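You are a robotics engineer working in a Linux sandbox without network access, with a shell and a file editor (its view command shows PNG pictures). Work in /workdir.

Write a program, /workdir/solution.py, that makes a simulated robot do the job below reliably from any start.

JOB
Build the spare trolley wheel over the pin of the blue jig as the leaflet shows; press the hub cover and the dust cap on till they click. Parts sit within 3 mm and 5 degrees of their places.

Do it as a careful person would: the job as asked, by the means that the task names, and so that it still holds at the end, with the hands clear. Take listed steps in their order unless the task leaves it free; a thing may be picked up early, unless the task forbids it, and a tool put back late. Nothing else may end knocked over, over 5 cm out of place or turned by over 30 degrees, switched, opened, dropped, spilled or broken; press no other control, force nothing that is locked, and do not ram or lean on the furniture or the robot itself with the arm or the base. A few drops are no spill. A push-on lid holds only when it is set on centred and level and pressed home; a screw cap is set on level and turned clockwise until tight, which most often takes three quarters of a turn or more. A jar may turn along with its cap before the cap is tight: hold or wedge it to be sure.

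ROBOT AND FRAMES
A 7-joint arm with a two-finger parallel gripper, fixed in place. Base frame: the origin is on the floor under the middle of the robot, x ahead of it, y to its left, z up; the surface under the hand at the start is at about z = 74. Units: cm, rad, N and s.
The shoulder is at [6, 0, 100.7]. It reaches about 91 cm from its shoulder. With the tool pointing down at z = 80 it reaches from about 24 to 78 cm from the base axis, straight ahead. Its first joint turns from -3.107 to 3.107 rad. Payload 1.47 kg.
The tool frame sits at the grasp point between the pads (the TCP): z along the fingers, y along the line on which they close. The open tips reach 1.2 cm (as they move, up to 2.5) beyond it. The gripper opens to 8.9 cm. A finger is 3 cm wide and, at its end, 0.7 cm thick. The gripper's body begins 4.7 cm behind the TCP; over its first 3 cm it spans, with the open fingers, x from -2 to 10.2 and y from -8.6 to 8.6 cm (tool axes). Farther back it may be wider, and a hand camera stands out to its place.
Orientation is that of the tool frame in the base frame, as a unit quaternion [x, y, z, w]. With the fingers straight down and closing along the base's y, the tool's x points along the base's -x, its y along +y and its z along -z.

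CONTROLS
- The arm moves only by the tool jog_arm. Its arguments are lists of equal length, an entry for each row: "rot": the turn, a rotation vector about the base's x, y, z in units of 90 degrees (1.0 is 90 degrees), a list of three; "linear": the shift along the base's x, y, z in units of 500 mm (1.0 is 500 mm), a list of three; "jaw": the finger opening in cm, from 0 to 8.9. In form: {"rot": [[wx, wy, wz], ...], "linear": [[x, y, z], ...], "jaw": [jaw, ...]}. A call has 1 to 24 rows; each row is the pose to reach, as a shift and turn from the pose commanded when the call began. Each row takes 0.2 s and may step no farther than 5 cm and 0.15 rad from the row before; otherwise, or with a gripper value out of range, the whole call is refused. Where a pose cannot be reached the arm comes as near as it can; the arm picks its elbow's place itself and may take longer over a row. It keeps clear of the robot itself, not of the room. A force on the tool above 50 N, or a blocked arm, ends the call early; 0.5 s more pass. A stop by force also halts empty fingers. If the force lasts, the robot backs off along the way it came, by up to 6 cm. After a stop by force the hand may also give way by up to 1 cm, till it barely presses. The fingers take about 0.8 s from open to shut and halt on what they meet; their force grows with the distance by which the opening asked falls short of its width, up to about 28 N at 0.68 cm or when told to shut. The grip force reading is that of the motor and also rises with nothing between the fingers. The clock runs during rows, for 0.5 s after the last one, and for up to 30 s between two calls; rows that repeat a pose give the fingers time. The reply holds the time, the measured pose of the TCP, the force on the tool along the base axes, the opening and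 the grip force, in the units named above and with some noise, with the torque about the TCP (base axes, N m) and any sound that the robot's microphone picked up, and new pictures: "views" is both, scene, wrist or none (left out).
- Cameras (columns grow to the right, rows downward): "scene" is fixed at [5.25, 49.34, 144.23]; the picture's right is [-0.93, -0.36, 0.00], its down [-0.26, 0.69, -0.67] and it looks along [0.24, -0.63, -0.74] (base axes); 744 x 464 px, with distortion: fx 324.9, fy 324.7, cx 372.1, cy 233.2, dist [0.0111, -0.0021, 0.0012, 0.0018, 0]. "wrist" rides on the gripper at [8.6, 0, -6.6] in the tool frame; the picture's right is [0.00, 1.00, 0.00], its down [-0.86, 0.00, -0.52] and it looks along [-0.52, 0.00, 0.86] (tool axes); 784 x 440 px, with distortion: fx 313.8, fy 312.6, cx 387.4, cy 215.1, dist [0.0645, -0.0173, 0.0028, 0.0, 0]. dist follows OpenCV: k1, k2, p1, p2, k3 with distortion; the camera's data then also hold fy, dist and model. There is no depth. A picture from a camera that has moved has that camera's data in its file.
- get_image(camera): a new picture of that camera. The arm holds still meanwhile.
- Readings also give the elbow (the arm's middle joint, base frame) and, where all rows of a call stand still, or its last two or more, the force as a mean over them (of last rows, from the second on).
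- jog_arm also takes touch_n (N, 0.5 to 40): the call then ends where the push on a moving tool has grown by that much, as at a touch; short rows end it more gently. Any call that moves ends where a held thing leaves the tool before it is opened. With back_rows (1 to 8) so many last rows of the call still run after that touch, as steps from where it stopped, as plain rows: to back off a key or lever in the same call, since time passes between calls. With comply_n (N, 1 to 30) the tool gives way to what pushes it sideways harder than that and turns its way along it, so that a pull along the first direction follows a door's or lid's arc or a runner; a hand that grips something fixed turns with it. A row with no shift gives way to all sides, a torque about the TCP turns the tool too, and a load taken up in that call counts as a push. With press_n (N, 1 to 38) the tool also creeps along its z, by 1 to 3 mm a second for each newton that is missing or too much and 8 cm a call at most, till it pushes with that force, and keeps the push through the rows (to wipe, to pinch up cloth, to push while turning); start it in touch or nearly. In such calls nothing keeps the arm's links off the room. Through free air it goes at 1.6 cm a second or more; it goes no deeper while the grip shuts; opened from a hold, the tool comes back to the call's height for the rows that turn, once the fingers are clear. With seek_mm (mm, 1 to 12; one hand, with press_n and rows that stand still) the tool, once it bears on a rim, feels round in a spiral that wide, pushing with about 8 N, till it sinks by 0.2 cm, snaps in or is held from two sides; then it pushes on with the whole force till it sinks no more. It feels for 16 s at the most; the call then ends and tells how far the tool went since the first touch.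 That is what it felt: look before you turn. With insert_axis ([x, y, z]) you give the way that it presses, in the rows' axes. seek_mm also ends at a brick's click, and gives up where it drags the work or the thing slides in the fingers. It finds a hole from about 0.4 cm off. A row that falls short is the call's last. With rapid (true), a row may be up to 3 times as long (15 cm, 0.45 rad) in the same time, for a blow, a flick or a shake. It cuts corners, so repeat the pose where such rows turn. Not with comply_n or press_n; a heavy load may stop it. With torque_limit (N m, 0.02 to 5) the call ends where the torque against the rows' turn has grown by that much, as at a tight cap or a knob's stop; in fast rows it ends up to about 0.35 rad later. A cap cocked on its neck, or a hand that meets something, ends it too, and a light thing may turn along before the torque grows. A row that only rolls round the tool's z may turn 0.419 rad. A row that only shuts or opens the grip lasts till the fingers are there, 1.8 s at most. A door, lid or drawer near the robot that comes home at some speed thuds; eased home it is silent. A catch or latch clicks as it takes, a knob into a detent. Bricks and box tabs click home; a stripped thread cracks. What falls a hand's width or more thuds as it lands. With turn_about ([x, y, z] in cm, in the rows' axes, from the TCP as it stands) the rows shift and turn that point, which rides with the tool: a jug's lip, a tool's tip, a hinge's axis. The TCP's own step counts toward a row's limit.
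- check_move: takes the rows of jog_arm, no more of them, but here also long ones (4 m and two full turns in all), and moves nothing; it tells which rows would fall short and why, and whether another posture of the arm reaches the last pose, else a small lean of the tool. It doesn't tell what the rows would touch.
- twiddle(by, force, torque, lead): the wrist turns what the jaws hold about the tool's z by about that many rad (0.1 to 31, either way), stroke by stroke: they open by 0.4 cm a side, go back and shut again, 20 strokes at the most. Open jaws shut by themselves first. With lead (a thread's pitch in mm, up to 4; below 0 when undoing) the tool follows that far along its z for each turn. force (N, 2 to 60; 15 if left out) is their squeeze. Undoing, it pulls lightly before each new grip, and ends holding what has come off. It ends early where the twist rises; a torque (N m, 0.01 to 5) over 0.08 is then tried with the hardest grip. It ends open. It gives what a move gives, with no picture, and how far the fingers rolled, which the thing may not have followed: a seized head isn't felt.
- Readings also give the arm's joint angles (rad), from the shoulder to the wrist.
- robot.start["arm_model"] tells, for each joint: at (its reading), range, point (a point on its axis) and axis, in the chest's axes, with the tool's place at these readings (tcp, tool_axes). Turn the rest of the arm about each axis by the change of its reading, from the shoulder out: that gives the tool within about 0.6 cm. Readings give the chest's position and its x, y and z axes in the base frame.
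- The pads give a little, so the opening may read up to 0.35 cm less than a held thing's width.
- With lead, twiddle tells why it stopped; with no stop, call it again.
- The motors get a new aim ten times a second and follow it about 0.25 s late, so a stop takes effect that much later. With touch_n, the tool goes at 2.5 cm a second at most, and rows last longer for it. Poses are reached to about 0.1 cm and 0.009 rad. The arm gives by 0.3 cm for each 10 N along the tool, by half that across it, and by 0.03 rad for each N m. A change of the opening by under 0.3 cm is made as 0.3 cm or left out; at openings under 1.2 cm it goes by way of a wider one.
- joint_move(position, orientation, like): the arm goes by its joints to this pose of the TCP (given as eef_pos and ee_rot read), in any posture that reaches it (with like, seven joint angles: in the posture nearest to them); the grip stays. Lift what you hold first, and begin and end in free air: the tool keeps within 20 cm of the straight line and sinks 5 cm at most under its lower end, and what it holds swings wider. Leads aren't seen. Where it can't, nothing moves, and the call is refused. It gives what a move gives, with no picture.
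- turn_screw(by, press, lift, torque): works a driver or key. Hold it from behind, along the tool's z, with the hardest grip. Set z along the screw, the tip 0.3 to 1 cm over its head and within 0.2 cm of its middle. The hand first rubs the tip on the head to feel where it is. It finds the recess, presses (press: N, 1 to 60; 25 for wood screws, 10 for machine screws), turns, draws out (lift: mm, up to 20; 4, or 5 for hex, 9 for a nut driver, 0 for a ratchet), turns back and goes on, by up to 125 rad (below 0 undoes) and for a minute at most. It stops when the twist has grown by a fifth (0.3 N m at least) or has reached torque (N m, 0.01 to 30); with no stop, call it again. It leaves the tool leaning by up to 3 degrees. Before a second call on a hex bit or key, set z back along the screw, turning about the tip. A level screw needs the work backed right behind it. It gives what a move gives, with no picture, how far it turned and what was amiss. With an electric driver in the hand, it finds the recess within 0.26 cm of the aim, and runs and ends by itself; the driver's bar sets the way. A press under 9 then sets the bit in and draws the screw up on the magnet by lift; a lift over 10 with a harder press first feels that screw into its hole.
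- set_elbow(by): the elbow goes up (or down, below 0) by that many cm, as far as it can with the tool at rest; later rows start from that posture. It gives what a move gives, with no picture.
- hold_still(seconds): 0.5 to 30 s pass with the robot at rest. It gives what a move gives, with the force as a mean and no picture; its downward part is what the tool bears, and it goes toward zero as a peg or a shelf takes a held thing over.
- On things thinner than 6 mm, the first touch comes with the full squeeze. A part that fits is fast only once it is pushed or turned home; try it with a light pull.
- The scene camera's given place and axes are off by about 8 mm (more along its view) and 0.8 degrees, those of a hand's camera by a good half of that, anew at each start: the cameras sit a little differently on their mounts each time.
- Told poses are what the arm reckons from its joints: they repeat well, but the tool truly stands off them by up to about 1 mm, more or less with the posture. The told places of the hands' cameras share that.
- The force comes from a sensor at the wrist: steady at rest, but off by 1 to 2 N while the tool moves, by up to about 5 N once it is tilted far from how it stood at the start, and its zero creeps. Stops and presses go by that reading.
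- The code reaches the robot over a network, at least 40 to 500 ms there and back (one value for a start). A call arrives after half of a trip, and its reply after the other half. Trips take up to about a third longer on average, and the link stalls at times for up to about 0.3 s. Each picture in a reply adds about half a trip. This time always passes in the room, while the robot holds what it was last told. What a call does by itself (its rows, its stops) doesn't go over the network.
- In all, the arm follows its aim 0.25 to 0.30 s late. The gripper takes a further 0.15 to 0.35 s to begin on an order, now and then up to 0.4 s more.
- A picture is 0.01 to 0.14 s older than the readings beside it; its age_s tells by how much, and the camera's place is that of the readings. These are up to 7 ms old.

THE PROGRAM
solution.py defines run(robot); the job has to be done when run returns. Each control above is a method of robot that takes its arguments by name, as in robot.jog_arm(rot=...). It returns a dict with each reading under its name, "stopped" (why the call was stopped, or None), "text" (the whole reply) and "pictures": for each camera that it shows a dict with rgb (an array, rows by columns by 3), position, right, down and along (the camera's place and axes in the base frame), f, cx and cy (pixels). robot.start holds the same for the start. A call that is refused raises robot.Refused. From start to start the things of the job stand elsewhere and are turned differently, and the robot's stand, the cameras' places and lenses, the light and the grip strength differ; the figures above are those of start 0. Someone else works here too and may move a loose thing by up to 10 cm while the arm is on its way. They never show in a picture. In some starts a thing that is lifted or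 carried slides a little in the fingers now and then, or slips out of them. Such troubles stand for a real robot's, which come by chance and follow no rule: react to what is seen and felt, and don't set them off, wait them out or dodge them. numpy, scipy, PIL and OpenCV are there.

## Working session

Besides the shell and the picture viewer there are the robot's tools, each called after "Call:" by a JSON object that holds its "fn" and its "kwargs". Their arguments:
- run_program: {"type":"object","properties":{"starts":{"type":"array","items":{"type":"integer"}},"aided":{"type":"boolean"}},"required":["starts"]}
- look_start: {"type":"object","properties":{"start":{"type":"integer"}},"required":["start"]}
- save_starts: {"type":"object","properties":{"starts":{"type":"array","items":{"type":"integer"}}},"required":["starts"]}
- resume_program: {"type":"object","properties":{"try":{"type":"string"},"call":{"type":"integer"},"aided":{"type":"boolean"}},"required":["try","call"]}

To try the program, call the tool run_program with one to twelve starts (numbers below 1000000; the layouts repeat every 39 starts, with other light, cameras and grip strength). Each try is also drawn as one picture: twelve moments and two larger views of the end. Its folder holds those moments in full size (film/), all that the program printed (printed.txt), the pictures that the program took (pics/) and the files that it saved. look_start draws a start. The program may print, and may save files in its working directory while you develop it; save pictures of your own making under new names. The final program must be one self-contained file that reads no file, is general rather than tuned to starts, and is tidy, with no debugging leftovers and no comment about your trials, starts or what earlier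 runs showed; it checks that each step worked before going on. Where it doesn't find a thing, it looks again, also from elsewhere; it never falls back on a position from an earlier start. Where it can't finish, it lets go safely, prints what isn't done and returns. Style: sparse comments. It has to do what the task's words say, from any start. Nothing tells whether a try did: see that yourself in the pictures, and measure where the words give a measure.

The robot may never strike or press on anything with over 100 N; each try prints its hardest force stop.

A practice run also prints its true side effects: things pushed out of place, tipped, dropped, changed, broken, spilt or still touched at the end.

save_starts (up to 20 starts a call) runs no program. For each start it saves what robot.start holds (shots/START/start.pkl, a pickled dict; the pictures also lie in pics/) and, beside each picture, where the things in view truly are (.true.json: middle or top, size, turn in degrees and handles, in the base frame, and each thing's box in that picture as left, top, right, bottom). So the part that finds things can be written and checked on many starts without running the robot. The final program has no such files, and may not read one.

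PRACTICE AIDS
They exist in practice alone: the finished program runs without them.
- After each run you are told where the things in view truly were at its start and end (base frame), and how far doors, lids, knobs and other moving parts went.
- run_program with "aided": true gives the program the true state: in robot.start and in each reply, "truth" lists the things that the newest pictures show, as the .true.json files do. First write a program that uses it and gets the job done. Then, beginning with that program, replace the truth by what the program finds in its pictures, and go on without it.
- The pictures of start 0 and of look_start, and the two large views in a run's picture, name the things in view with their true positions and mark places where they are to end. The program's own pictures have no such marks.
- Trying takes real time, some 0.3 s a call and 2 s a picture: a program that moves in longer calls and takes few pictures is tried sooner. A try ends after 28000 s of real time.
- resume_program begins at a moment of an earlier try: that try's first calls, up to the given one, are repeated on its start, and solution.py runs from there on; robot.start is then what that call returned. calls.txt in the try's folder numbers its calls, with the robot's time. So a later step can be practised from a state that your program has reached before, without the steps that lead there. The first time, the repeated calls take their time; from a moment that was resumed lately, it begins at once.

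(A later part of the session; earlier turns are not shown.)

Call:
{"fn": "run_program", "kwargs": {"starts": [39,41,45,46,58,59,62,65,67,74,76,50], "aided": true}}

```text
start 39: the program ran to its end; ended at 11 s after 8 calls; force stops 0; side effects: none; picture: runs/010_start39/film.png
truly, at the start (base frame, cm): axle sleeve middle [76.4, 20.3, 77.7], turned -87.0 degrees; ball bearing middle [58.7, 31.6, 74.5], turned -143.0 degrees; spacer tube middle [42.4, 3.2, 75.3], turned 119.0 degrees; hub dish middle [74.7, 33.7, 75.5], turned -94.0 degrees; wheel tyre middle [45.8, 29.7, 75.2], turned 98.0 degrees; ball bearing middle [64.7, 29.1, 74.5], turned -161.0 degrees; hub cover middle [45.6, 12.8, 75.3], turned -167.0 degrees; dust cap middle [67.5, 10.7, 74.6], turned 67.0 degrees; ink carton middle [36.0, -10.6, 74.9], turned -86.0 degrees; cable carton middle [49.5, -10.8, 74.8], turned -93.0 degrees
truly, at the end (base frame, cm): axle sleeve middle [76.4, 20.3, 77.7], turned -87.0 degrees; ball bearing middle [58.7, 31.6, 74.5], turned -143.0 degrees; spacer tube middle [42.4, 3.2, 75.3], turned 119.0 degrees; hub dish middle [74.7, 33.7, 75.5], turned -94.0 degrees; wheel tyre middle [45.8, 29.7, 75.2], turned 98.0 degrees; ball bearing middle [64.7, 29.1, 74.5], turned -161.0 degrees; hub cover middle [45.6, 12.8, 75.3], turned -167.0 degrees; dust cap middle [67.5, 10.7, 74.6], turned 67.0 degrees; retaining ring middle [53.0, 53.3, 74.6], turned 90.0 degrees; retaining ring middle [60.2, 53.0, 74.6], turned 90.0 degrees; thumb nut middle [67.2, 53.2, 74.8], turned 90.0 degrees; retaining ring middle [52.5, 60.5, 74.6], turned 90.0 degrees; retaining ring middle [59.8, 60.3, 74.6], turned 90.0 degrees; thumb nut middle [74.0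, 52.8, 74.8], turned 90.0 degrees; retaining ring middle [67.0, 60.4, 74.6], turned 90.0 degrees; peg block middle [76.4, 20.3, 75.3], turned -87.0 degrees
truly, parts that move: flat brown box right back ear turns from 90 (shut) to 0 (open) degrees: 0 at the start, 0 to 0 on the way, 0 at the end; flat brown box right side turns from 90 (shut) to 0 (open) degrees: 0 at the start, 0 to 0 on the way, 0 at the end; flat brown box back wall turns from 90 (shut) to 0 (open) degrees: -0 at the start, -0 to -0 on the way, -0 at the end; flat brown box right lid wing turns from 90 (shut) to 0 (open) degrees: 0 at the start, 0 to 0 on the way, 0 at the end; flat brown box lid turns from 90 (shut) to 0 (open) degrees: -0 at the start, -0 to -0 on the way, -0 at the end; flat brown box front wall turns from 90 (shut) to 0 (open) degrees: -0 at the start, -0 to -0 on the way, -0 at the end; flat brown box wall top turns from 90 (shut) to 0 (open) degrees: -0 at the start, -0 to -0 on the way, -0 at the end; flat brown box right front ear turns from 90 (shut) to 0 (open) degrees: -0 at the start, -0 to -0 on the way, -0 at the end
[0.11, -0.044, 0.585, 2.032, 0.038, 0.651, -0.023]

start 41: the program ran to its end; ended at 11 s after 8 calls; force stops 0; side effects: none; picture: runs/010_start41/film.png
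truly, at the start (base frame, cm): axle sleeve middle [81.0, -7.6, 77.7], turned -107.0 degrees; ball bearing middle [83.6, -18.4, 74.5], turned 119.0 degrees; spacer tube middle [70.8, -2.5, 75.3], turned -50.0 degrees; hub dish middle [70.1, 20.5, 75.5], turned -12.0 degrees; wheel tyre middle [55.2, 24.1, 75.2], turned -176.0 degrees; ball bearing middle [76.6, 1.0, 74.5], turned -26.0 degrees; hub cover middle [56.1, -2.4, 75.3], turned 136.0 degrees; dust cap middle [50.2, 11.8, 74.6], turned 67.0 degrees; ink carton middle [41.0, -25.6, 74.9], turned -86.0 degrees; flat brown box left front ear middle [38.6, -33.8, 74.1], turned to -0.0 degrees (shut 90.0, open 0.0); flat brown box left side middle [47.8, -33.8, 74.1], turned to 0.0 degrees (shut 90.0, open 0.0); cable carton middle [54.5, -25.8, 74.8], turned -93.0 degrees; flat brown box left back ear middle [57.0, -33.8, 74.1], turned to 0.0 degrees (shut 90.0, open 0.0); flat brown box front wall middle [38.7, -46.0, 74.1], turned to -0.0 degrees (shut 90.0, open 0.0); flat brown box wall top middle [35.8, -46.0, 74.1], turned to -0.0 degrees (shut 90.0, open 0.0); flat brown box inner wall middle [33.0, -46.0, 74.1], turned to -0.0 degrees (shut 90.0, open 0.0)
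truly, at the end (base frame, cm): spacer tube middle [70.8, -2.5, 75.3], turned -50.0 degrees; hub dish middle [70.1, 20.5, 75.5], turned -12.0 degrees; wheel tyre middle [55.2, 24.1, 75.2], turned -176.0 degrees; ball bearing middle [76.6, 1.0, 74.5], turned -26.0 degrees; hub cover middle [56.1, -2.4, 75.3], turned 136.0 degrees; dust cap middle [50.2, 11.8, 74.6], turned 67.0 degrees; retaining ring middle [58.0, 38.3, 74.6], turned 90.0 degrees; retaining ring middle [57.5, 45.5, 74.6], turned 90.0 degrees; retaining ring middle [65.2, 38.0, 74.6], turned 90.0 degrees; retaining ring middle [64.8, 45.3, 74.6], turned 90.0 degrees; thumb nut middle [72.2, 38.2, 74.8], turned 90.0 degrees; retaining ring middle [72.0, 45.4, 74.6], turned 90.0 degrees; thumb nut middle [79.0, 37.8, 74.8], turned 90.0 degrees; steel ball middle [79.5, 45.3, 75.9], turned 90.0 degrees; ball top platter middle [64.5, 64.0, 77.3], turned -90.0 degrees; steel ball middle [79.5, 50.9, 75.9], turned 90.0 degrees
truly, parts that move: flat brown box left front ear turns from 90 (shut) to 0 (open) degrees: -0 at the start, -0 to -0 on the way, -0 at the end; flat brown box left side turns from 90 (shut) to 0 (open) degrees: 0 at the start, 0 to 0 on the way, 0 at the end; flat brown box left back ear turns from 90 (shut) to 0 (open) degrees: 0 at the start, 0 to 0 on the way, 0 at the end; flat brown box front wall turns from 90 (shut) to 0 (open) degrees: -0 at the start, -0 to -0 on the way, -0 at the end; flat brown box wall top turns from 90 (shut) to 0 (open) degrees: -0 at the start, -0 to -0 on the way, -0 at the end; flat brown box inner wall turns from 90 (shut) to 0 (open) degrees: -0 at the start, -0 to -0 on the way, -0 at the end; flat brown box back wall turns from 90 (shut) to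 0 (open) degrees: -0 at the start, -0 to -0 on the way, -0 at the end; flat brown box left lid wing turns from 90 (shut) to 0 (open) degrees: 0 at the start, 0 to 0 on the way, 0 at the end
[0.185, -0.049, 0.508, 2.039, 0.044, 0.648, -0.033]

start 45: the program ran to its end; ended at 11 s after 8 calls; force stops 0; side effects: none; picture: runs/010_start45/film.png
truly, at the start (base frame, cm): axle sleeve middle [73.2, 7.0, 77.7], turned -103.0 degrees; ball bearing middle [72.5, 15.8, 74.5], turned 7.0 degrees; spacer tube middle [82.6, -8.2, 75.3], turned 43.0 degrees; hub dish middle [72.2, 27.5, 75.5], turned -87.0 degrees; wheel tyre middle [42.1, 26.4, 75.2], turned -158.0 degrees; ball bearing middle [56.5, 41.8, 74.5], turned -95.0 degrees; hub cover middle [45.3, 2.6, 75.3], turned 148.0 degrees; dust cap middle [58.5, 2.3, 74.6], turned -18.0 degrees; ink carton middle [36.0, -15.6, 74.9], turned -86.0 degrees; flat brown box left side middle [42.8, -23.8, 74.1], turned to 0.0 degrees (shut 90.0, open 0.0); cable carton middle [49.5, -15.8, 74.8], turned -93.0 degrees; flat brown box left front ear middle [33.6, -23.8, 74.1], turned to -0.0 degrees (shut 90.0, open 0.0); flat brown box left back ear middle [52.0, -23.9, 74.1], turned to 0.0 degrees (shut 90.0, open 0.0); flat brown box middle [42.8, -36.0, 74.1], turned -90.0 degrees; flat brown box front wall middle [33.7, -36.0, 74.1], turned to -0.0 degrees (shut 90.0, open 0.0); flat brown box wall top middle [30.8, -36.0, 74.1], turned to -0.0 degrees (shut 90.0, open 0.0)
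truly, at the end (base frame, cm): axle sleeve middle [73.2, 7.0, 77.7], turned -103.0 degrees; ball bearing middle [72.5, 15.8, 74.5], turned 7.0 degrees; spacer tube middle [82.6, -8.2, 75.3], turned 43.0 degrees; hub dish middle [72.2, 27.5, 75.5], turned -87.0 degrees; wheel tyre middle [42.1, 26.4, 75.2], turned -158.0 degrees; ball bearing middle [56.5, 41.8, 74.5], turned -95.0 degrees; hub cover middle [45.3, 2.6, 75.3], turned 148.0 degrees; dust cap middle [58.5, 2.3, 74.6], turned -18.0 degrees; retaining ring middle [53.0, 48.3, 74.6], turned 90.0 degrees; retaining ring middle [60.2, 48.0, 74.6], turned 90.0 degrees; retaining ring middle [52.5, 55.5, 74.6], turned 90.0 degrees; thumb nut middle [67.2, 48.2, 74.8], turned 90.0 degrees; retaining ring middle [59.8, 55.3, 74.6], turned 90.0 degrees; retaining ring middle [67.0, 55.4, 74.6], turned 90.0 degrees; thumb nut middle [74.0, 47.8, 74.8], turned 90.0 degrees; steel ball middle [74.5, 55.3, 75.9], turned 90.0 degrees
truly, parts that move: flat brown box left side turns from 90 (shut) to 0 (open) degrees: 0 at the start, 0 to 0 on the way, 0 at the end; flat brown box left front ear turns from 90 (shut) to 0 (open) degrees: -0 at the start, -0 to -0 on the way, -0 at the end; flat brown box left back ear turns from 90 (shut) to 0 (open) degrees: 0 at the start, 0 to 0 on the way, 0 at the end; flat brown box front wall turns from 90 (shut) to 0 (open) degrees: -0 at the start, -0 to -0 on the way, -0 at the end; flat brown box wall top turns from 90 (shut) to 0 (open) degrees: -0 at the start, -0 to -0 on the way, -0 at the end; flat brown box back wall turns from 90 (shut) to 0 (open) degrees: -0 at the start, -0 to -0 on the way, -0 at the end; flat brown box right back ear turns from 90 (shut) to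 0 (open) degrees: 0 at the start, 0 to 0 on the way, 0 at the end; flat brown box right side turns from 90 (shut) to 0 (open) degrees: 0 at the start, 0 to 0 on the way, 0 at the end
[0.155, -0.044, 0.536, 2.037, 0.044, 0.644, -0.033]

start 46: the program ran to its end; ended at 11 s after 8 calls; force stops 0; side effects: none; picture: runs/010_start46/film.png
truly, at the start (base frame, cm): axle sleeve middle [66.5, 29.0, 77.7], turned -57.0 degrees; ball bearing middle [68.1, 20.3, 74.5], turned 137.0 degrees; spacer tube middle [74.8, 11.1, 75.3], turned -170.0 degrees; hub dish middle [48.6, 23.3, 75.5], turned 49.0 degrees; wheel tyre middle [53.0, 43.7, 75.2], turned 0.0 degrees; ball bearing middle [73.9, 38.5, 74.5], turned 164.0 degrees; hub cover middle [40.9, 9.7, 75.3], turned -1.0 degrees; dust cap middle [61.4, 11.3, 74.6], turned -99.0 degrees; peg block middle [66.5, 29.0, 75.3], turned -57.0 degrees; ink carton middle [36.0, -5.6, 74.9], turned -86.0 degrees; cable carton middle [49.5, -5.8, 74.8], turned -93.0 degrees
truly, at the end (base frame, cm): axle sleeve middle [66.5, 29.0, 77.7], turned -57.0 degrees; ball bearing middle [68.1, 20.3, 74.5], turned 137.0 degrees; spacer tube middle [74.8, 11.1, 75.3], turned -170.0 degrees; hub dish middle [48.6, 23.3, 75.5], turned 49.0 degrees; wheel tyre middle [53.0, 43.7, 75.2], turned 0.0 degrees; ball bearing middle [73.9, 38.5, 74.5], turned 164.0 degrees; hub cover middle [40.9, 9.7, 75.3], turned -1.0 degrees; dust cap middle [61.4, 11.3, 74.6], turned -99.0 degrees; peg block middle [66.5, 29.0, 75.3], turned -57.0 degrees; retaining ring middle [53.0, 58.3, 74.6], turned 90.0 degrees; retaining ring middle [60.2, 58.0, 74.6], turned 90.0 degrees; thumb nut middle [67.2, 58.2, 74.8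], turned 90.0 degrees; retaining ring middle [52.5, 65.5, 74.6], turned 90.0 degrees; retaining ring middle [59.8, 65.3, 74.6], turned 90.0 degrees; thumb nut middle [74.0, 57.8, 74.8], turned 90.0 degrees
truly, parts that move: flat brown box right lid wing turns from 90 (shut) to 0 (open) degrees: 0 at the start, 0 to 0 on the way, 0 at the end; flat brown box back wall turns from 90 (shut) to 0 (open) degrees: -0 at the start, -0 to -0 on the way, -0 at the end; flat brown box lid turns from 90 (shut) to 0 (open) degrees: -0 at the start, -0 to -0 on the way, -0 at the end; flat brown box front wall turns from 90 (shut) to 0 (open) degrees: -0 at the start, -0 to -0 on the way, -0 at the end; flat brown box wall top turns from 90 (shut) to 0 (open) degrees: -0 at the start, -0 to -0 on the way, -0 at the end; flat brown box inner wall turns from 90 (shut) to 0 (open) degrees: -0 at the start, -0 to -0 on the way, -0 at the end; flat brown box lid flap turns from 90 (shut) to 0 (open) degrees: 0 at the start, 0 to 0 on the way, 0 at the end; flat brown box right back ear turns from 90 (shut) to 0 (open) degrees: 0 at the start, 0 to 0 on the way, 0 at the end
[0.15, -0.042, 0.545, 2.032, 0.028, 0.649, -0.016]

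start 58: the program ran to its end; ended at 11 s after 8 calls; force stops 0; side effects: none; picture: runs/010_start58/film.png
truly, at the start (base frame, cm): axle sleeve middle [76.5, 8.2, 77.7], turned -96.0 degrees; ball bearing middle [77.9, 44.6, 74.5], turned 11.0 degrees; spacer tube middle [70.5, 20.5, 75.3], turned 19.0 degrees; hub dish middle [72.0, 34.1, 75.5], turned 81.0 degrees; wheel tyre middle [47.6, 42.2, 75.2], turned -12.0 degrees; ball bearing middle [59.3, 19.0, 74.5], turned -125.0 degrees; hub cover middle [53.0, 4.0, 75.3], turned 134.0 degrees; dust cap middle [66.0, 2.9, 74.6], turned 165.0 degrees; retaining ring middle [58.0, 53.3, 74.6], turned 90.0 degrees; retaining ring middle [65.2, 53.0, 74.6], turned 90.0 degrees; retaining ring middle [57.5, 60.5, 74.6], turned 90.0 degrees; thumb nut middle [72.2, 53.2, 74.8], turned 90.0 degrees
truly, at the end (base frame, cm): axle sleeve middle [76.5, 8.2, 77.7], turned -96.0 degrees; ball bearing middle [77.9, 44.6, 74.5], turned 11.0 degrees; spacer tube middle [70.5, 20.5, 75.3], turned 19.0 degrees; hub dish middle [72.0, 34.1, 75.5], turned 81.0 degrees; wheel tyre middle [47.6, 42.2, 75.2], turned -12.0 degrees; ball bearing middle [59.3, 19.0, 74.5], turned -125.0 degrees; hub cover middle [53.0, 4.0, 75.3], turned 134.0 degrees; dust cap middle [66.0, 2.9, 74.6], turned 165.0 degrees; retaining ring middle [58.0, 53.3, 74.6], turned 90.0 degrees; retaining ring middle [65.2, 53.0, 74.6], turned 90.0 degrees; retaining ring middle [57.5, 60.5, 74.6], turned 90.0 degrees; thumb nut middle [72.2, 53.2, 74.8], turned 90.0 degrees; retaining ring middle [64.8, 60.3, 74.6], turned 90.0 degrees; retaining ring middle [72.0, 60.4, 74.6], turned 90.0 degrees
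truly, parts that move: flat brown box lid turns from 90 (shut) to 0 (open) degrees: -0 at the start, -0 to -0 on the way, -0 at the end; flat brown box left side turns from 90 (shut) to 0 (open) degrees: 0 at the start, 0 to 0 on the way, 0 at the end; flat brown box left back ear turns from 90 (shut) to 0 (open) degrees: 0 at the start, 0 to 0 on the way, 0 at the end; flat brown box left lid wing turns from 90 (shut) to 0 (open) degrees: 0 at the start, 0 to 0 on the way, 0 at the end; flat brown box lid flap turns from 90 (shut) to 0 (open) degrees: 0 at the start, 0 to 0 on the way, 0 at the end; flat brown box right side turns from 90 (shut) to 0 (open) degrees: 0 at the start, 0 to 0 on the way, 0 at the end; flat brown box right front ear turns from 90 (shut) to 0 (open) degrees: -0 at the start, -0 to -0 on the way, -0 at the end; flat brown box right back ear turns from 90 (shut) to 0 (open) degrees: 0 at the start, 0 to 0 on the way, 0 at the end
[0.134, -0.044, 0.56, 2.032, 0.038, 0.651, -0.024]

start 59: the program ran to its end; ended at 12 s after 8 calls; force stops 0; side effects: none; picture: runs/010_start59/film.png
truly, at the start (base frame, cm): axle sleeve middle [62.6, -51.7, 77.7], turned -171.0 degrees; ball bearing middle [38.2, -48.5, 74.5], turned 122.0 degrees; spacer tube middle [57.6, -41.7, 75.3], turned -142.0 degrees; hub dish middle [71.8, -19.9, 75.5], turned -84.0 degrees; wheel tyre middle [50.9, -27.3, 75.2], turned -17.0 degrees; ball bearing middle [52.2, -45.6, 74.5], turned 162.0 degrees; hub cover middle [34.1, -35.5, 75.3], turned 42.0 degrees; dust cap middle [45.2, -61.7, 74.6], turned -114.0 degrees; ink carton middle [18.0, -40.0, 74.9], turned -131.0 degrees; flat brown box left front ear middle [10.4, -44.1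, 74.1], turned to -0.0 degrees (shut 90.0, open 0.0); flat brown box left side middle [17.0, -50.7, 74.1], turned to 0.0 degrees (shut 90.0, open 0.0); flat brown box front wall middle [1.9, -52.8, 74.1], turned to -0.0 degrees (shut 90.0, open 0.0); flat brown box wall top middle [-0.1, -50.8, 74.1], turned to -0.0 degrees (shut 90.0, open 0.0); cable carton middle [27.4, -49.7, 74.8], turned -138.0 degrees; flat brown box inner wall middle [-2.1, -48.8, 74.1], turned to -0.0 degrees (shut 90.0, open 0.0); flat brown box middle [8.4, -59.3, 74.1], turned -135.0 degrees
truly, at the end (base frame, cm): axle sleeve middle [62.6, -51.7, 77.7], turned -171.0 degrees; ball bearing middle [38.2, -48.5, 74.5], turned 122.0 degrees; spacer tube middle [57.6, -41.7, 75.3], turned -142.0 degrees; hub dish middle [71.8, -19.9, 75.5], turned -84.0 degrees; wheel tyre middle [50.9, -27.3, 75.2], turned -17.0 degrees; ball bearing middle [52.2, -45.6, 74.5], turned 162.0 degrees; hub cover middle [34.1, -35.5, 75.3], turned 42.0 degrees; dust cap middle [45.2, -61.7, 74.6], turned -114.0 degrees
truly, parts that move: flat brown box left front ear turns from 90 (shut) to 0 (open) degrees: -0 at the start, -0 to -0 on the way, -0 at the end; flat brown box left side turns from 90 (shut) to 0 (open) degrees: 0 at the start, 0 to 0 on the way, 0 at the end; flat brown box front wall turns from 90 (shut) to 0 (open) degrees: -0 at the start, -0 to -0 on the way, -0 at the end; flat brown box wall top turns from 90 (shut) to 0 (open) degrees: -0 at the start, -0 to -0 on the way, -0 at the end; flat brown box inner wall turns from 90 (shut) to 0 (open) degrees: -0 at the start, -0 to -0 on the way, -0 at the end; flat brown box left back ear turns from 90 (shut) to 0 (open) degrees: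 0 at the start, 0 to 0 on the way, 0 at the end; flat brown box left lid wing turns from 90 (shut) to 0 (open) degrees: 0 at the start, 0 to 0 on the way, 0 at the end
[-0.213, -0.063, 0.899, 2.035, 0.077, 0.649, -0.049]

start 62: the program ran to its end; ended at 11 s after 8 calls; force stops 0; side effects: none; picture: runs/010_start62/film.png
truly, at the start (base frame, cm): axle sleeve middle [74.8, 4.0, 77.7], turned -60.0 degrees; ball bearing middle [55.9, 22.7, 74.5], turned 8.0 degrees; spacer tube middle [60.0, 13.4, 75.3], turned -158.0 degrees; hub dish middle [77.3, 39.0, 75.5], turned -115.0 degrees; wheel tyre middle [55.9, 40.8, 75.2], turned 106.0 degrees; ball bearing middle [71.5, 15.1, 74.5], turned 137.0 degrees; hub cover middle [51.9, 9.1, 75.3], turned 96.0 degrees; dust cap middle [73.8, 27.1, 74.6], turned 64.0 degrees; ink carton middle [41.0, -10.6, 74.9], turned -86.0 degrees; cable carton middle [54.5, -10.8, 74.8], turned -93.0 degrees; flat brown box left front ear middle [38.6, -18.8, 74.1], turned to -0.0 degrees (shut 90.0, open 0.0); flat brown box left side middle [47.8, -18.8, 74.1], turned to 0.0 degrees (shut 90.0, open 0.0); flat brown box left back ear middle [57.0, -18.8, 74.1], turned to 0.0 degrees (shut 90.0, open 0.0)
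truly, at the end (base frame, cm): axle sleeve middle [74.8, 4.0, 77.7], turned -60.0 degrees; ball bearing middle [55.9, 22.7, 74.5], turned 8.0 degrees; spacer tube middle [60.0, 13.4, 75.3], turned -158.0 degrees; hub dish middle [77.3, 39.0, 75.5], turned -115.0 degrees; wheel tyre middle [55.9, 40.8, 75.2], turned 106.0 degrees; ball bearing middle [71.5, 15.1, 74.5], turned 137.0 degrees; hub cover middle [51.9, 9.1, 75.3], turned 96.0 degrees; dust cap middle [73.8, 27.1, 74.6], turned 64.0 degrees; retaining ring middle [58.0, 53.3, 74.6], turned 90.0 degrees; retaining ring middle [65.2, 53.0, 74.6], turned 90.0 degrees; retaining ring middle [57.5, 60.5, 74.6], turned 90.0 degrees; thumb nut middle [72.2, 53.2, 74.8], turned 90.0 degrees; retaining ring middle [64.8, 60.3, 74.6], turned 90.0 degrees; retaining ring middle [72.0, 60.4, 74.6], turned 90.0 degrees; thumb nut middle [79.0, 52.8, 74.8], turned 90.0 degrees
truly, parts that move: flat brown box left front ear turns from 90 (shut) to 0 (open) degrees: -0 at the start, -0 to -0 on the way, -0 at the end; flat brown box left side turns from 90 (shut) to 0 (open) degrees: 0 at the start, 0 to 0 on the way, 0 at the end; flat brown box left back ear turns from 90 (shut) to 0 (open) degrees: 0 at the start, 0 to 0 on the way, 0 at the end; flat brown box right side turns from 90 (shut) to 0 (open) degrees: 0 at the start, 0 to 0 on the way, 0 at the end; flat brown box right back ear turns from 90 (shut) to 0 (open) degrees: 0 at the start, 0 to 0 on the way, 0 at the end; flat brown box front wall turns from 90 (shut) to 0 (open) degrees: -0 at the start, -0 to -0 on the way, -0 at the end; flat brown box back wall turns from 90 (shut) to 0 (open) degrees: -0 at the start, -0 to -0 on the way, -0 at the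 end; flat brown box wall top turns from 90 (shut) to 0 (open) degrees: -0 at the start, -0 to -0 on the way, -0 at the end
[0.115, -0.045, 0.576, 2.037, 0.044, 0.644, -0.03]

start 65: the program ran to its end; ended at 11 s after 8 calls; force stops 0; side effects: none; picture: runs/010_start65/film.png
truly, at the start (base frame, cm): axle sleeve middle [59.0, -3.1, 77.7], turned -97.0 degrees; ball bearing middle [68.9, 15.4, 74.5], turned -1.0 degrees; spacer tube middle [63.1, 12.4, 75.3], turned -137.0 degrees; hub dish middle [59.2, 30.3, 75.5], turned -86.0 degrees; wheel tyre middle [36.3, 25.1, 75.2], turned -142.0 degrees; ball bearing middle [76.5, 35.5, 74.5], turned -20.0 degrees; hub cover middle [46.6, 7.1, 75.3], turned -97.0 degrees; dust cap middle [59.9, -14.4, 74.6], turned -9.0 degrees; cable carton middle [44.5, -20.8, 74.8], turned -93.0 degrees; ink carton middle [31.0, -20.6, 74.9], turned -86.0 degrees; flat brown box left back ear middle [47.0, -28.8, 74.1], turned to 0.0 degrees (shut 90.0, open 0.0); flat brown box left side middle [37.8, -28.8, 74.1], turned to 0.0 degrees (shut 90.0, open 0.0); flat brown box left lid wing middle [56.0, -29.9, 74.1], turned to 0.0 degrees (shut 90.0, open 0.0); peg block middle [59.0, -3.1, 75.3], turned -97.0 degrees; flat brown box left front ear middle [28.6, -28.8, 74.1], turned to -0.0 degrees (shut 90.0, open 0.0); flat brown box back wall middle [47.0, -41.0, 74.1], turned to -0.0 degrees (shut 90.0, open 0.0)
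truly, at the end (base frame, cm): axle sleeve middle [59.0, -3.1, 77.7], turned -97.0 degrees; ball bearing middle [68.9, 15.4, 74.5], turned -1.0 degrees; spacer tube middle [63.1, 12.4, 75.3], turned -137.0 degrees; hub dish middle [59.2, 30.3, 75.5], turned -86.0 degrees; wheel tyre middle [36.3, 25.1, 75.2], turned -142.0 degrees; ball bearing middle [76.5, 35.5, 74.5], turned -20.0 degrees; hub cover middle [46.6, 7.1, 75.3], turned -97.0 degrees; dust cap middle [59.9, -14.4, 74.6], turned -9.0 degrees; retaining ring middle [48.0, 43.3, 74.6], turned 90.0 degrees; retaining ring middle [55.2, 43.0, 74.6], turned 90.0 degrees; thumb nut middle [62.2, 43.2, 74.8], turned 90.0 degrees; retaining ring middle [47.5, 50.5, 74.6], turned 90.0 degrees; retaining ring middle [54.8, 50.3, 74.6], turned 90.0 degrees; retaining ring middle [62.0, 50.4, 74.6], turned 90.0 degrees; thumb nut middle [69.0, 42.8, 74.8], turned 90.0 degrees; steel ball middle [69.5, 50.3, 75.9], turned 90.0 degrees
truly, parts that move: flat brown box left back ear turns from 90 (shut) to 0 (open) degrees: 0 at the start, 0 to 0 on the way, 0 at the end; flat brown box left side turns from 90 (shut) to 0 (open) degrees: 0 at the start, 0 to 0 on the way, 0 at the end; flat brown box left lid wing turns from 90 (shut) to 0 (open) degrees: 0 at the start, 0 to 0 on the way, 0 at the end; flat brown box left front ear turns from 90 (shut) to 0 (open) degrees: -0 at the start, -0 to -0 on the way, -0 at the end; flat brown box back wall turns from 90 (shut) to 0 (open) degrees: -0 at the start, -0 to -0 on the way, -0 at the end; flat brown box lid turns from 90 (shut) to 0 (open) degrees: -0 at the start, -0 to -0 on the way, -0 at the end; flat brown box right back ear turns from 90 (shut) to 0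 (open) degrees: 0 at the start, 0 to 0 on the way, 0 at the end; flat brown box right lid wing turns from 90 (shut) to 0 (open) degrees: 0 at the start, 0 to 0 on the way, 0 at the end
[0.101, -0.047, 0.593, 2.039, 0.03, 0.642, -0.014]

start 67: the program ran to its end; ended at 15 s after 8 calls; force stops 0; side effects: none; picture: runs/010_start67/film.png
truly, at the start (base frame, cm): axle sleeve middle [67.7, -12.6, 77.7], turned -67.0 degrees; ball bearing middle [63.2, 20.2, 74.5], turned 47.0 degrees; spacer tube middle [65.1, -5.7, 75.3], turned 35.0 degrees; hub dish middle [76.4, 9.1, 75.5], turned 180.0 degrees; wheel tyre middle [49.6, 16.4, 75.2], turned 151.0 degrees; ball bearing middle [74.0, -23.6, 74.5], turned -172.0 degrees; hub cover middle [55.5, -0.2, 75.3], turned 77.0 degrees; dust cap middle [77.0, -12.6, 74.6], turned 152.0 degrees; retaining ring middle [58.0, 38.3, 74.6], turned 90.0 degrees; retaining ring middle [65.2, 38.0, 74.6], turned 90.0 degrees; retaining ring middle [57.5, 45.5, 74.6], turned 90.0 degrees; retaining ring middle [64.8, 45.3, 74.6], turned 90.0 degrees
truly, at the end (base frame, cm): axle sleeve middle [67.7, -12.6, 77.7], turned -67.0 degrees; ball bearing middle [63.2, 20.2, 74.5], turned 47.0 degrees; spacer tube middle [65.1, -5.7, 75.3], turned 35.0 degrees; hub dish middle [76.4, 9.1, 75.5], turned 180.0 degrees; wheel tyre middle [49.6, 16.4, 75.2], turned 151.0 degrees; ball bearing middle [74.0, -23.6, 74.5], turned -172.0 degrees; hub cover middle [55.5, -0.2, 75.3], turned 77.0 degrees; dust cap middle [77.0, -12.6, 74.6], turned 152.0 degrees; retaining ring middle [58.0, 38.3, 74.6], turned 90.0 degrees; retaining ring middle [57.5, 45.5, 74.6], turned 90.0 degrees; retaining ring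 middle [65.2, 38.0, 74.6], turned 90.0 degrees; retaining ring middle [64.8, 45.3, 74.6], turned 90.0 degrees; thumb nut middle [72.2, 38.2, 74.8], turned 90.0 degrees; retaining ring middle [72.0, 45.4, 74.6], turned 90.0 degrees; thumb nut middle [79.0, 37.8, 74.8], turned 90.0 degrees; steel ball middle [79.5, 45.3, 75.9], turned 90.0 degrees
truly, parts that move: flat brown box left side turns from 90 (shut) to 0 (open) degrees: 0 at the start, 0 to 0 on the way, 0 at the end; flat brown box left front ear turns from 90 (shut) to 0 (open) degrees: -0 at the start, -0 to -0 on the way, -0 at the end; flat brown box left back ear turns from 90 (shut) to 0 (open) degrees: 0 at the start, 0 to 0 on the way, 0 at the end; flat brown box front wall turns from 90 (shut) to 0 (open) degrees: -0 at the start, -0 to -0 on the way, -0 at the end; flat brown box back wall turns from 90 (shut) to 0 (open) degrees: -0 at the start, -0 to -0 on the way, -0 at the end; flat brown box left lid wing turns from 90 (shut) to 0 (open) degrees: 0 at the start, 0 to 0 on the way, 0 at the end
[0.113, -0.047, 0.578, 2.039, 0.042, 0.644, -0.028]

start 74: the program ran to its end; ended at 13 s after 8 calls; force stops 0; side effects: none; picture: runs/010_start74/film.png
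truly, at the start (base frame, cm): axle sleeve middle [64.7, -0.6, 77.7], turned -92.0 degrees; ball bearing middle [69.8, 17.9, 74.5], turned 123.0 degrees; spacer tube middle [67.6, 8.7, 75.3], turned -75.0 degrees; hub dish middle [39.8, 38.9, 75.5], turned -176.0 degrees; wheel tyre middle [41.0, 19.0, 75.2], turned -53.0 degrees; ball bearing middle [73.7, -9.4, 74.5], turned -163.0 degrees; hub cover middle [47.8, -1.6, 75.3], turned 99.0 degrees; dust cap middle [53.8, -14.3, 74.6], turned -90.0 degrees; ink carton middle [31.0, -15.6, 74.9], turned -86.0 degrees; cable carton middle [44.5, -15.8, 74.8], turned -93.0 degrees; flat brown box left side middle [37.8, -23.8, 74.1], turned to 0.0 degrees (shut 90.0, open 0.0); flat brown box left front ear middle [28.6, -23.8, 74.1], turned to -0.0 degrees (shut 90.0, open 0.0); flat brown box left back ear middle [47.0, -23.8, 74.1], turned to 0.0 degrees (shut 90.0, open 0.0); flat brown box left lid wing middle [56.0, -24.9, 74.1], turned to 0.0 degrees (shut 90.0, open 0.0); flat brown box middle [37.8, -36.0, 74.1], turned -90.0 degrees; flat brown box front wall middle [28.7, -36.0, 74.1], turned to -0.0 degrees (shut 90.0, open 0.0)
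truly, at the end (base frame, cm): axle sleeve middle [64.7, -0.6, 77.7], turned -92.0 degrees; ball bearing middle [69.8, 17.9, 74.5], turned 123.0 degrees; spacer tube middle [67.6, 8.7, 75.3], turned -75.0 degrees; hub dish middle [39.8, 38.9, 75.5], turned -176.0 degrees; wheel tyre middle [41.0, 19.0, 75.2], turned -53.0 degrees; ball bearing middle [73.7, -9.4, 74.5], turned -163.0 degrees; hub cover middle [47.8, -1.6, 75.3], turned 99.0 degrees; dust cap middle [53.8, -14.3, 74.6], turned -90.0 degrees; retaining ring middle [48.0, 48.3, 74.6], turned 90.0 degrees; retaining ring middle [55.2, 48.0, 74.6], turned 90.0 degrees; thumb nut middle [62.2, 48.2, 74.8], turned 90.0 degrees; retaining ring middle [47.5, 55.5, 74.6], turned 90.0 degrees; retaining ring middle [54.8, 55.3, 74.6], turned 90.0 degrees; thumb nut middle [69.0, 47.8, 74.8], turned 90.0 degrees; retaining ring middle [62.0, 55.4, 74.6], turned 90.0 degrees; steel ball middle [69.5, 55.3, 75.9], turned 90.0 degrees
truly, parts that move: flat brown box left side turns from 90 (shut) to 0 (open) degrees: 0 at the start, 0 to 0 on the way, 0 at the end; flat brown box left front ear turns from 90 (shut) to 0 (open) degrees: -0 at the start, -0 to -0 on the way, -0 at the end; flat brown box left back ear turns from 90 (shut) to 0 (open) degrees: 0 at the start, 0 to 0 on the way, 0 at the end; flat brown box left lid wing turns from 90 (shut) to 0 (open) degrees: 0 at the start, 0 to 0 on the way, 0 at the end; flat brown box front wall turns from 90 (shut) to 0 (open) degrees: -0 at the start, -0 to -0 on the way, -0 at the end; flat brown box back wall turns from 90 (shut) to 0 (open) degrees: -0 at the start, -0 to -0 on the way, -0 at the end; flat brown box lid turns from 90 (shut) to 0 (open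) degrees: -0 at the start, -0 to -0 on the way, -0 at the end; flat brown box right back ear turns from 90 (shut) to 0 (open) degrees: 0 at the start, 0 to 0 on the way, 0 at the end
[-0.044, -0.052, 0.733, 2.037, 0.056, 0.644, -0.04]

start 76: the program ran to its end; ended at 10 s after 8 calls; force stops 0; side effects: none; picture: runs/010_start76/film.png
truly, at the start (base frame, cm): axle sleeve middle [56.5, 11.3, 77.7], turned -125.0 degrees; ball bearing middle [37.6, 26.4, 74.5], turned -173.0 degrees; spacer tube middle [63.5, 9.8, 75.3], turned -159.0 degrees; hub dish middle [63.0, 36.6, 75.5], turned -157.0 degrees; wheel tyre middle [38.9, 43.9, 75.2], turned -5.0 degrees; ball bearing middle [62.9, 23.4, 74.5], turned -61.0 degrees; hub cover middle [37.4, 14.2, 75.3], turned 152.0 degrees; dust cap middle [62.1, 3.0, 74.6], turned 167.0 degrees
truly, at the end (base frame, cm): axle sleeve middle [56.5, 11.3, 77.7], turned -125.0 degrees; ball bearing middle [37.6, 26.4, 74.5], turned -173.0 degrees; spacer tube middle [63.5, 9.8, 75.3], turned -159.0 degrees; hub dish middle [63.0, 36.6, 75.5], turned -157.0 degrees; wheel tyre middle [38.9, 43.9, 75.2], turned -5.0 degrees; ball bearing middle [62.9, 23.4, 74.5], turned -61.0 degrees; hub cover middle [37.4, 14.2, 75.3], turned 152.0 degrees; dust cap middle [62.1, 3.0, 74.6], turned 167.0 degrees; retaining ring middle [48.0, 58.3, 74.6], turned 90.0 degrees; retaining ring middle [55.2, 58.0, 74.6], turned 90.0 degrees; thumb nut middle [62.2, 58.2, 74.8], turned 90.0 degrees; peg block middle [56.5, 11.3, 75.3], turned -125.0 degrees; thumb nut middle [69.0, 57.8, 74.8], turned 90.0 degrees; retaining ring middle [47.5, 65.5, 74.6], turned 90.0 degrees; retaining ring middle [54.8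, 65.3, 74.6], turned 90.0 degrees; retaining ring middle [62.0, 65.4, 74.6], turned 90.0 degrees
truly, parts that move: flat brown box right back ear turns from 90 (shut) to 0 (open) degrees: 0 at the start, 0 to 0 on the way, 0 at the end; flat brown box right lid wing turns from 90 (shut) to 0 (open) degrees: 0 at the start, 0 to 0 on the way, 0 at the end; flat brown box right side turns from 90 (shut) to 0 (open) degrees: 0 at the start, 0 to 0 on the way, 0 at the end; flat brown box back wall turns from 90 (shut) to 0 (open) degrees: -0 at the start, -0 to -0 on the way, -0 at the end; flat brown box lid turns from 90 (shut) to 0 (open) degrees: -0 at the start, -0 to -0 on the way, -0 at the end; flat brown box left lid wing turns from 90 (shut) to 0 (open) degrees: 0 at the start, 0 to 0 on the way, 0 at the end; flat brown box lid flap turns from 90 (shut) to 0 (open) degrees: 0 at the start, 0 to 0 on the way, 0 at the end; flat brown box left back ear turns from 90 (shut) to 0 (open) degrees: 0 at the start, 0 to 0 on the way, 0 at the end
[0.143, -0.045, 0.548, 2.035, 0.037, 0.649, -0.028]

start 50: the program ran to its end; ended at 14 s after 8 calls; force stops 0; side effects: none; picture: runs/010_start50/film.png
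truly, at the start (base frame, cm): axle sleeve middle [73.0, 3.5, 77.7], turned -95.0 degrees; ball bearing middle [71.1, 41.2, 74.5], turned -179.0 degrees; spacer tube middle [61.9, 20.2, 75.3], turned -154.0 degrees; hub dish middle [77.9, 23.8, 75.5], turned 27.0 degrees; wheel tyre middle [58.9, 30.2, 75.2], turned -5.0 degrees; ball bearing middle [56.3, 14.8, 74.5], turned 175.0 degrees; hub cover middle [53.0, 1.9, 75.3], turned -159.0 degrees; dust cap middle [64.4, 7.8, 74.6], turned -171.0 degrees; ink carton middle [46.0, -15.6, 74.9], turned -86.0 degrees; cable carton middle [59.5, -15.8, 74.8], turned -93.0 degrees; flat brown box left front ear middle [43.6, -23.8, 74.1], turned to -0.0 degrees (shut 90.0, open 0.0)
truly, at the end (base frame, cm): axle sleeve middle [73.0, 3.5, 77.7], turned -95.0 degrees; ball bearing middle [71.1, 41.2, 74.5], turned -179.0 degrees; spacer tube middle [61.9, 20.2, 75.3], turned -154.0 degrees; hub dish middle [77.9, 23.8, 75.5], turned 27.0 degrees; wheel tyre middle [58.9, 30.2, 75.2], turned -5.0 degrees; ball bearing middle [56.3, 14.8, 74.5], turned 175.0 degrees; hub cover middle [53.0, 1.9, 75.3], turned -159.0 degrees; dust cap middle [64.4, 7.8, 74.6], turned -171.0 degrees; retaining ring middle [63.0, 48.3, 74.6], turned 90.0 degrees; retaining ring middle [62.5, 55.5, 74.6], turned 90.0 degrees; retaining ring middle [70.2, 48.0, 74.6], turned 90.0 degrees; retaining ring middle [69.8, 55.3, 74.6], turned 90.0 degrees; thumb nut middle [77.2, 48.2, 74.8], turned 90.0 degrees; retaining ring middle [77.0, 55.4, 74.6], turned 90.0 degrees
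truly, parts that move: flat brown box left front ear turns from 90 (shut) to 0 (open) degrees: -0 at the start, -0 to -0 on the way, -0 at the end; flat brown box front wall turns from 90 (shut) to 0 (open) degrees: -0 at the start, -0 to -0 on the way, -0 at the end; flat brown box wall top turns from 90 (shut) to 0 (open) degrees: -0 at the start, -0 to -0 on the way, -0 at the end; flat brown box inner wall turns from 90 (shut) to 0 (open) degrees: -0 at the start, -0 to -0 on the way, -0 at the end; flat brown box right front ear turns from 90 (shut) to 0 (open) degrees: -0 at the start, -0 to -0 on the way, -0 at the end; flat brown box right side turns from 90 (shut) to 0 (open) degrees: 0 at the start, 0 to 0 on the way, 0 at the end; flat brown box back wall turns from 90 (shut) to 0 (open) degrees: -0 at the start, -0 to -0 on the way, -0 at the end; flat brown box left back ear turns from 90 (shut) to 0 (open) degrees: 0 at the start, 0 to 0 on the way, 0 at the end
[-0.023, -0.051, 0.712, 2.037, 0.058, 0.642, -0.038]
```

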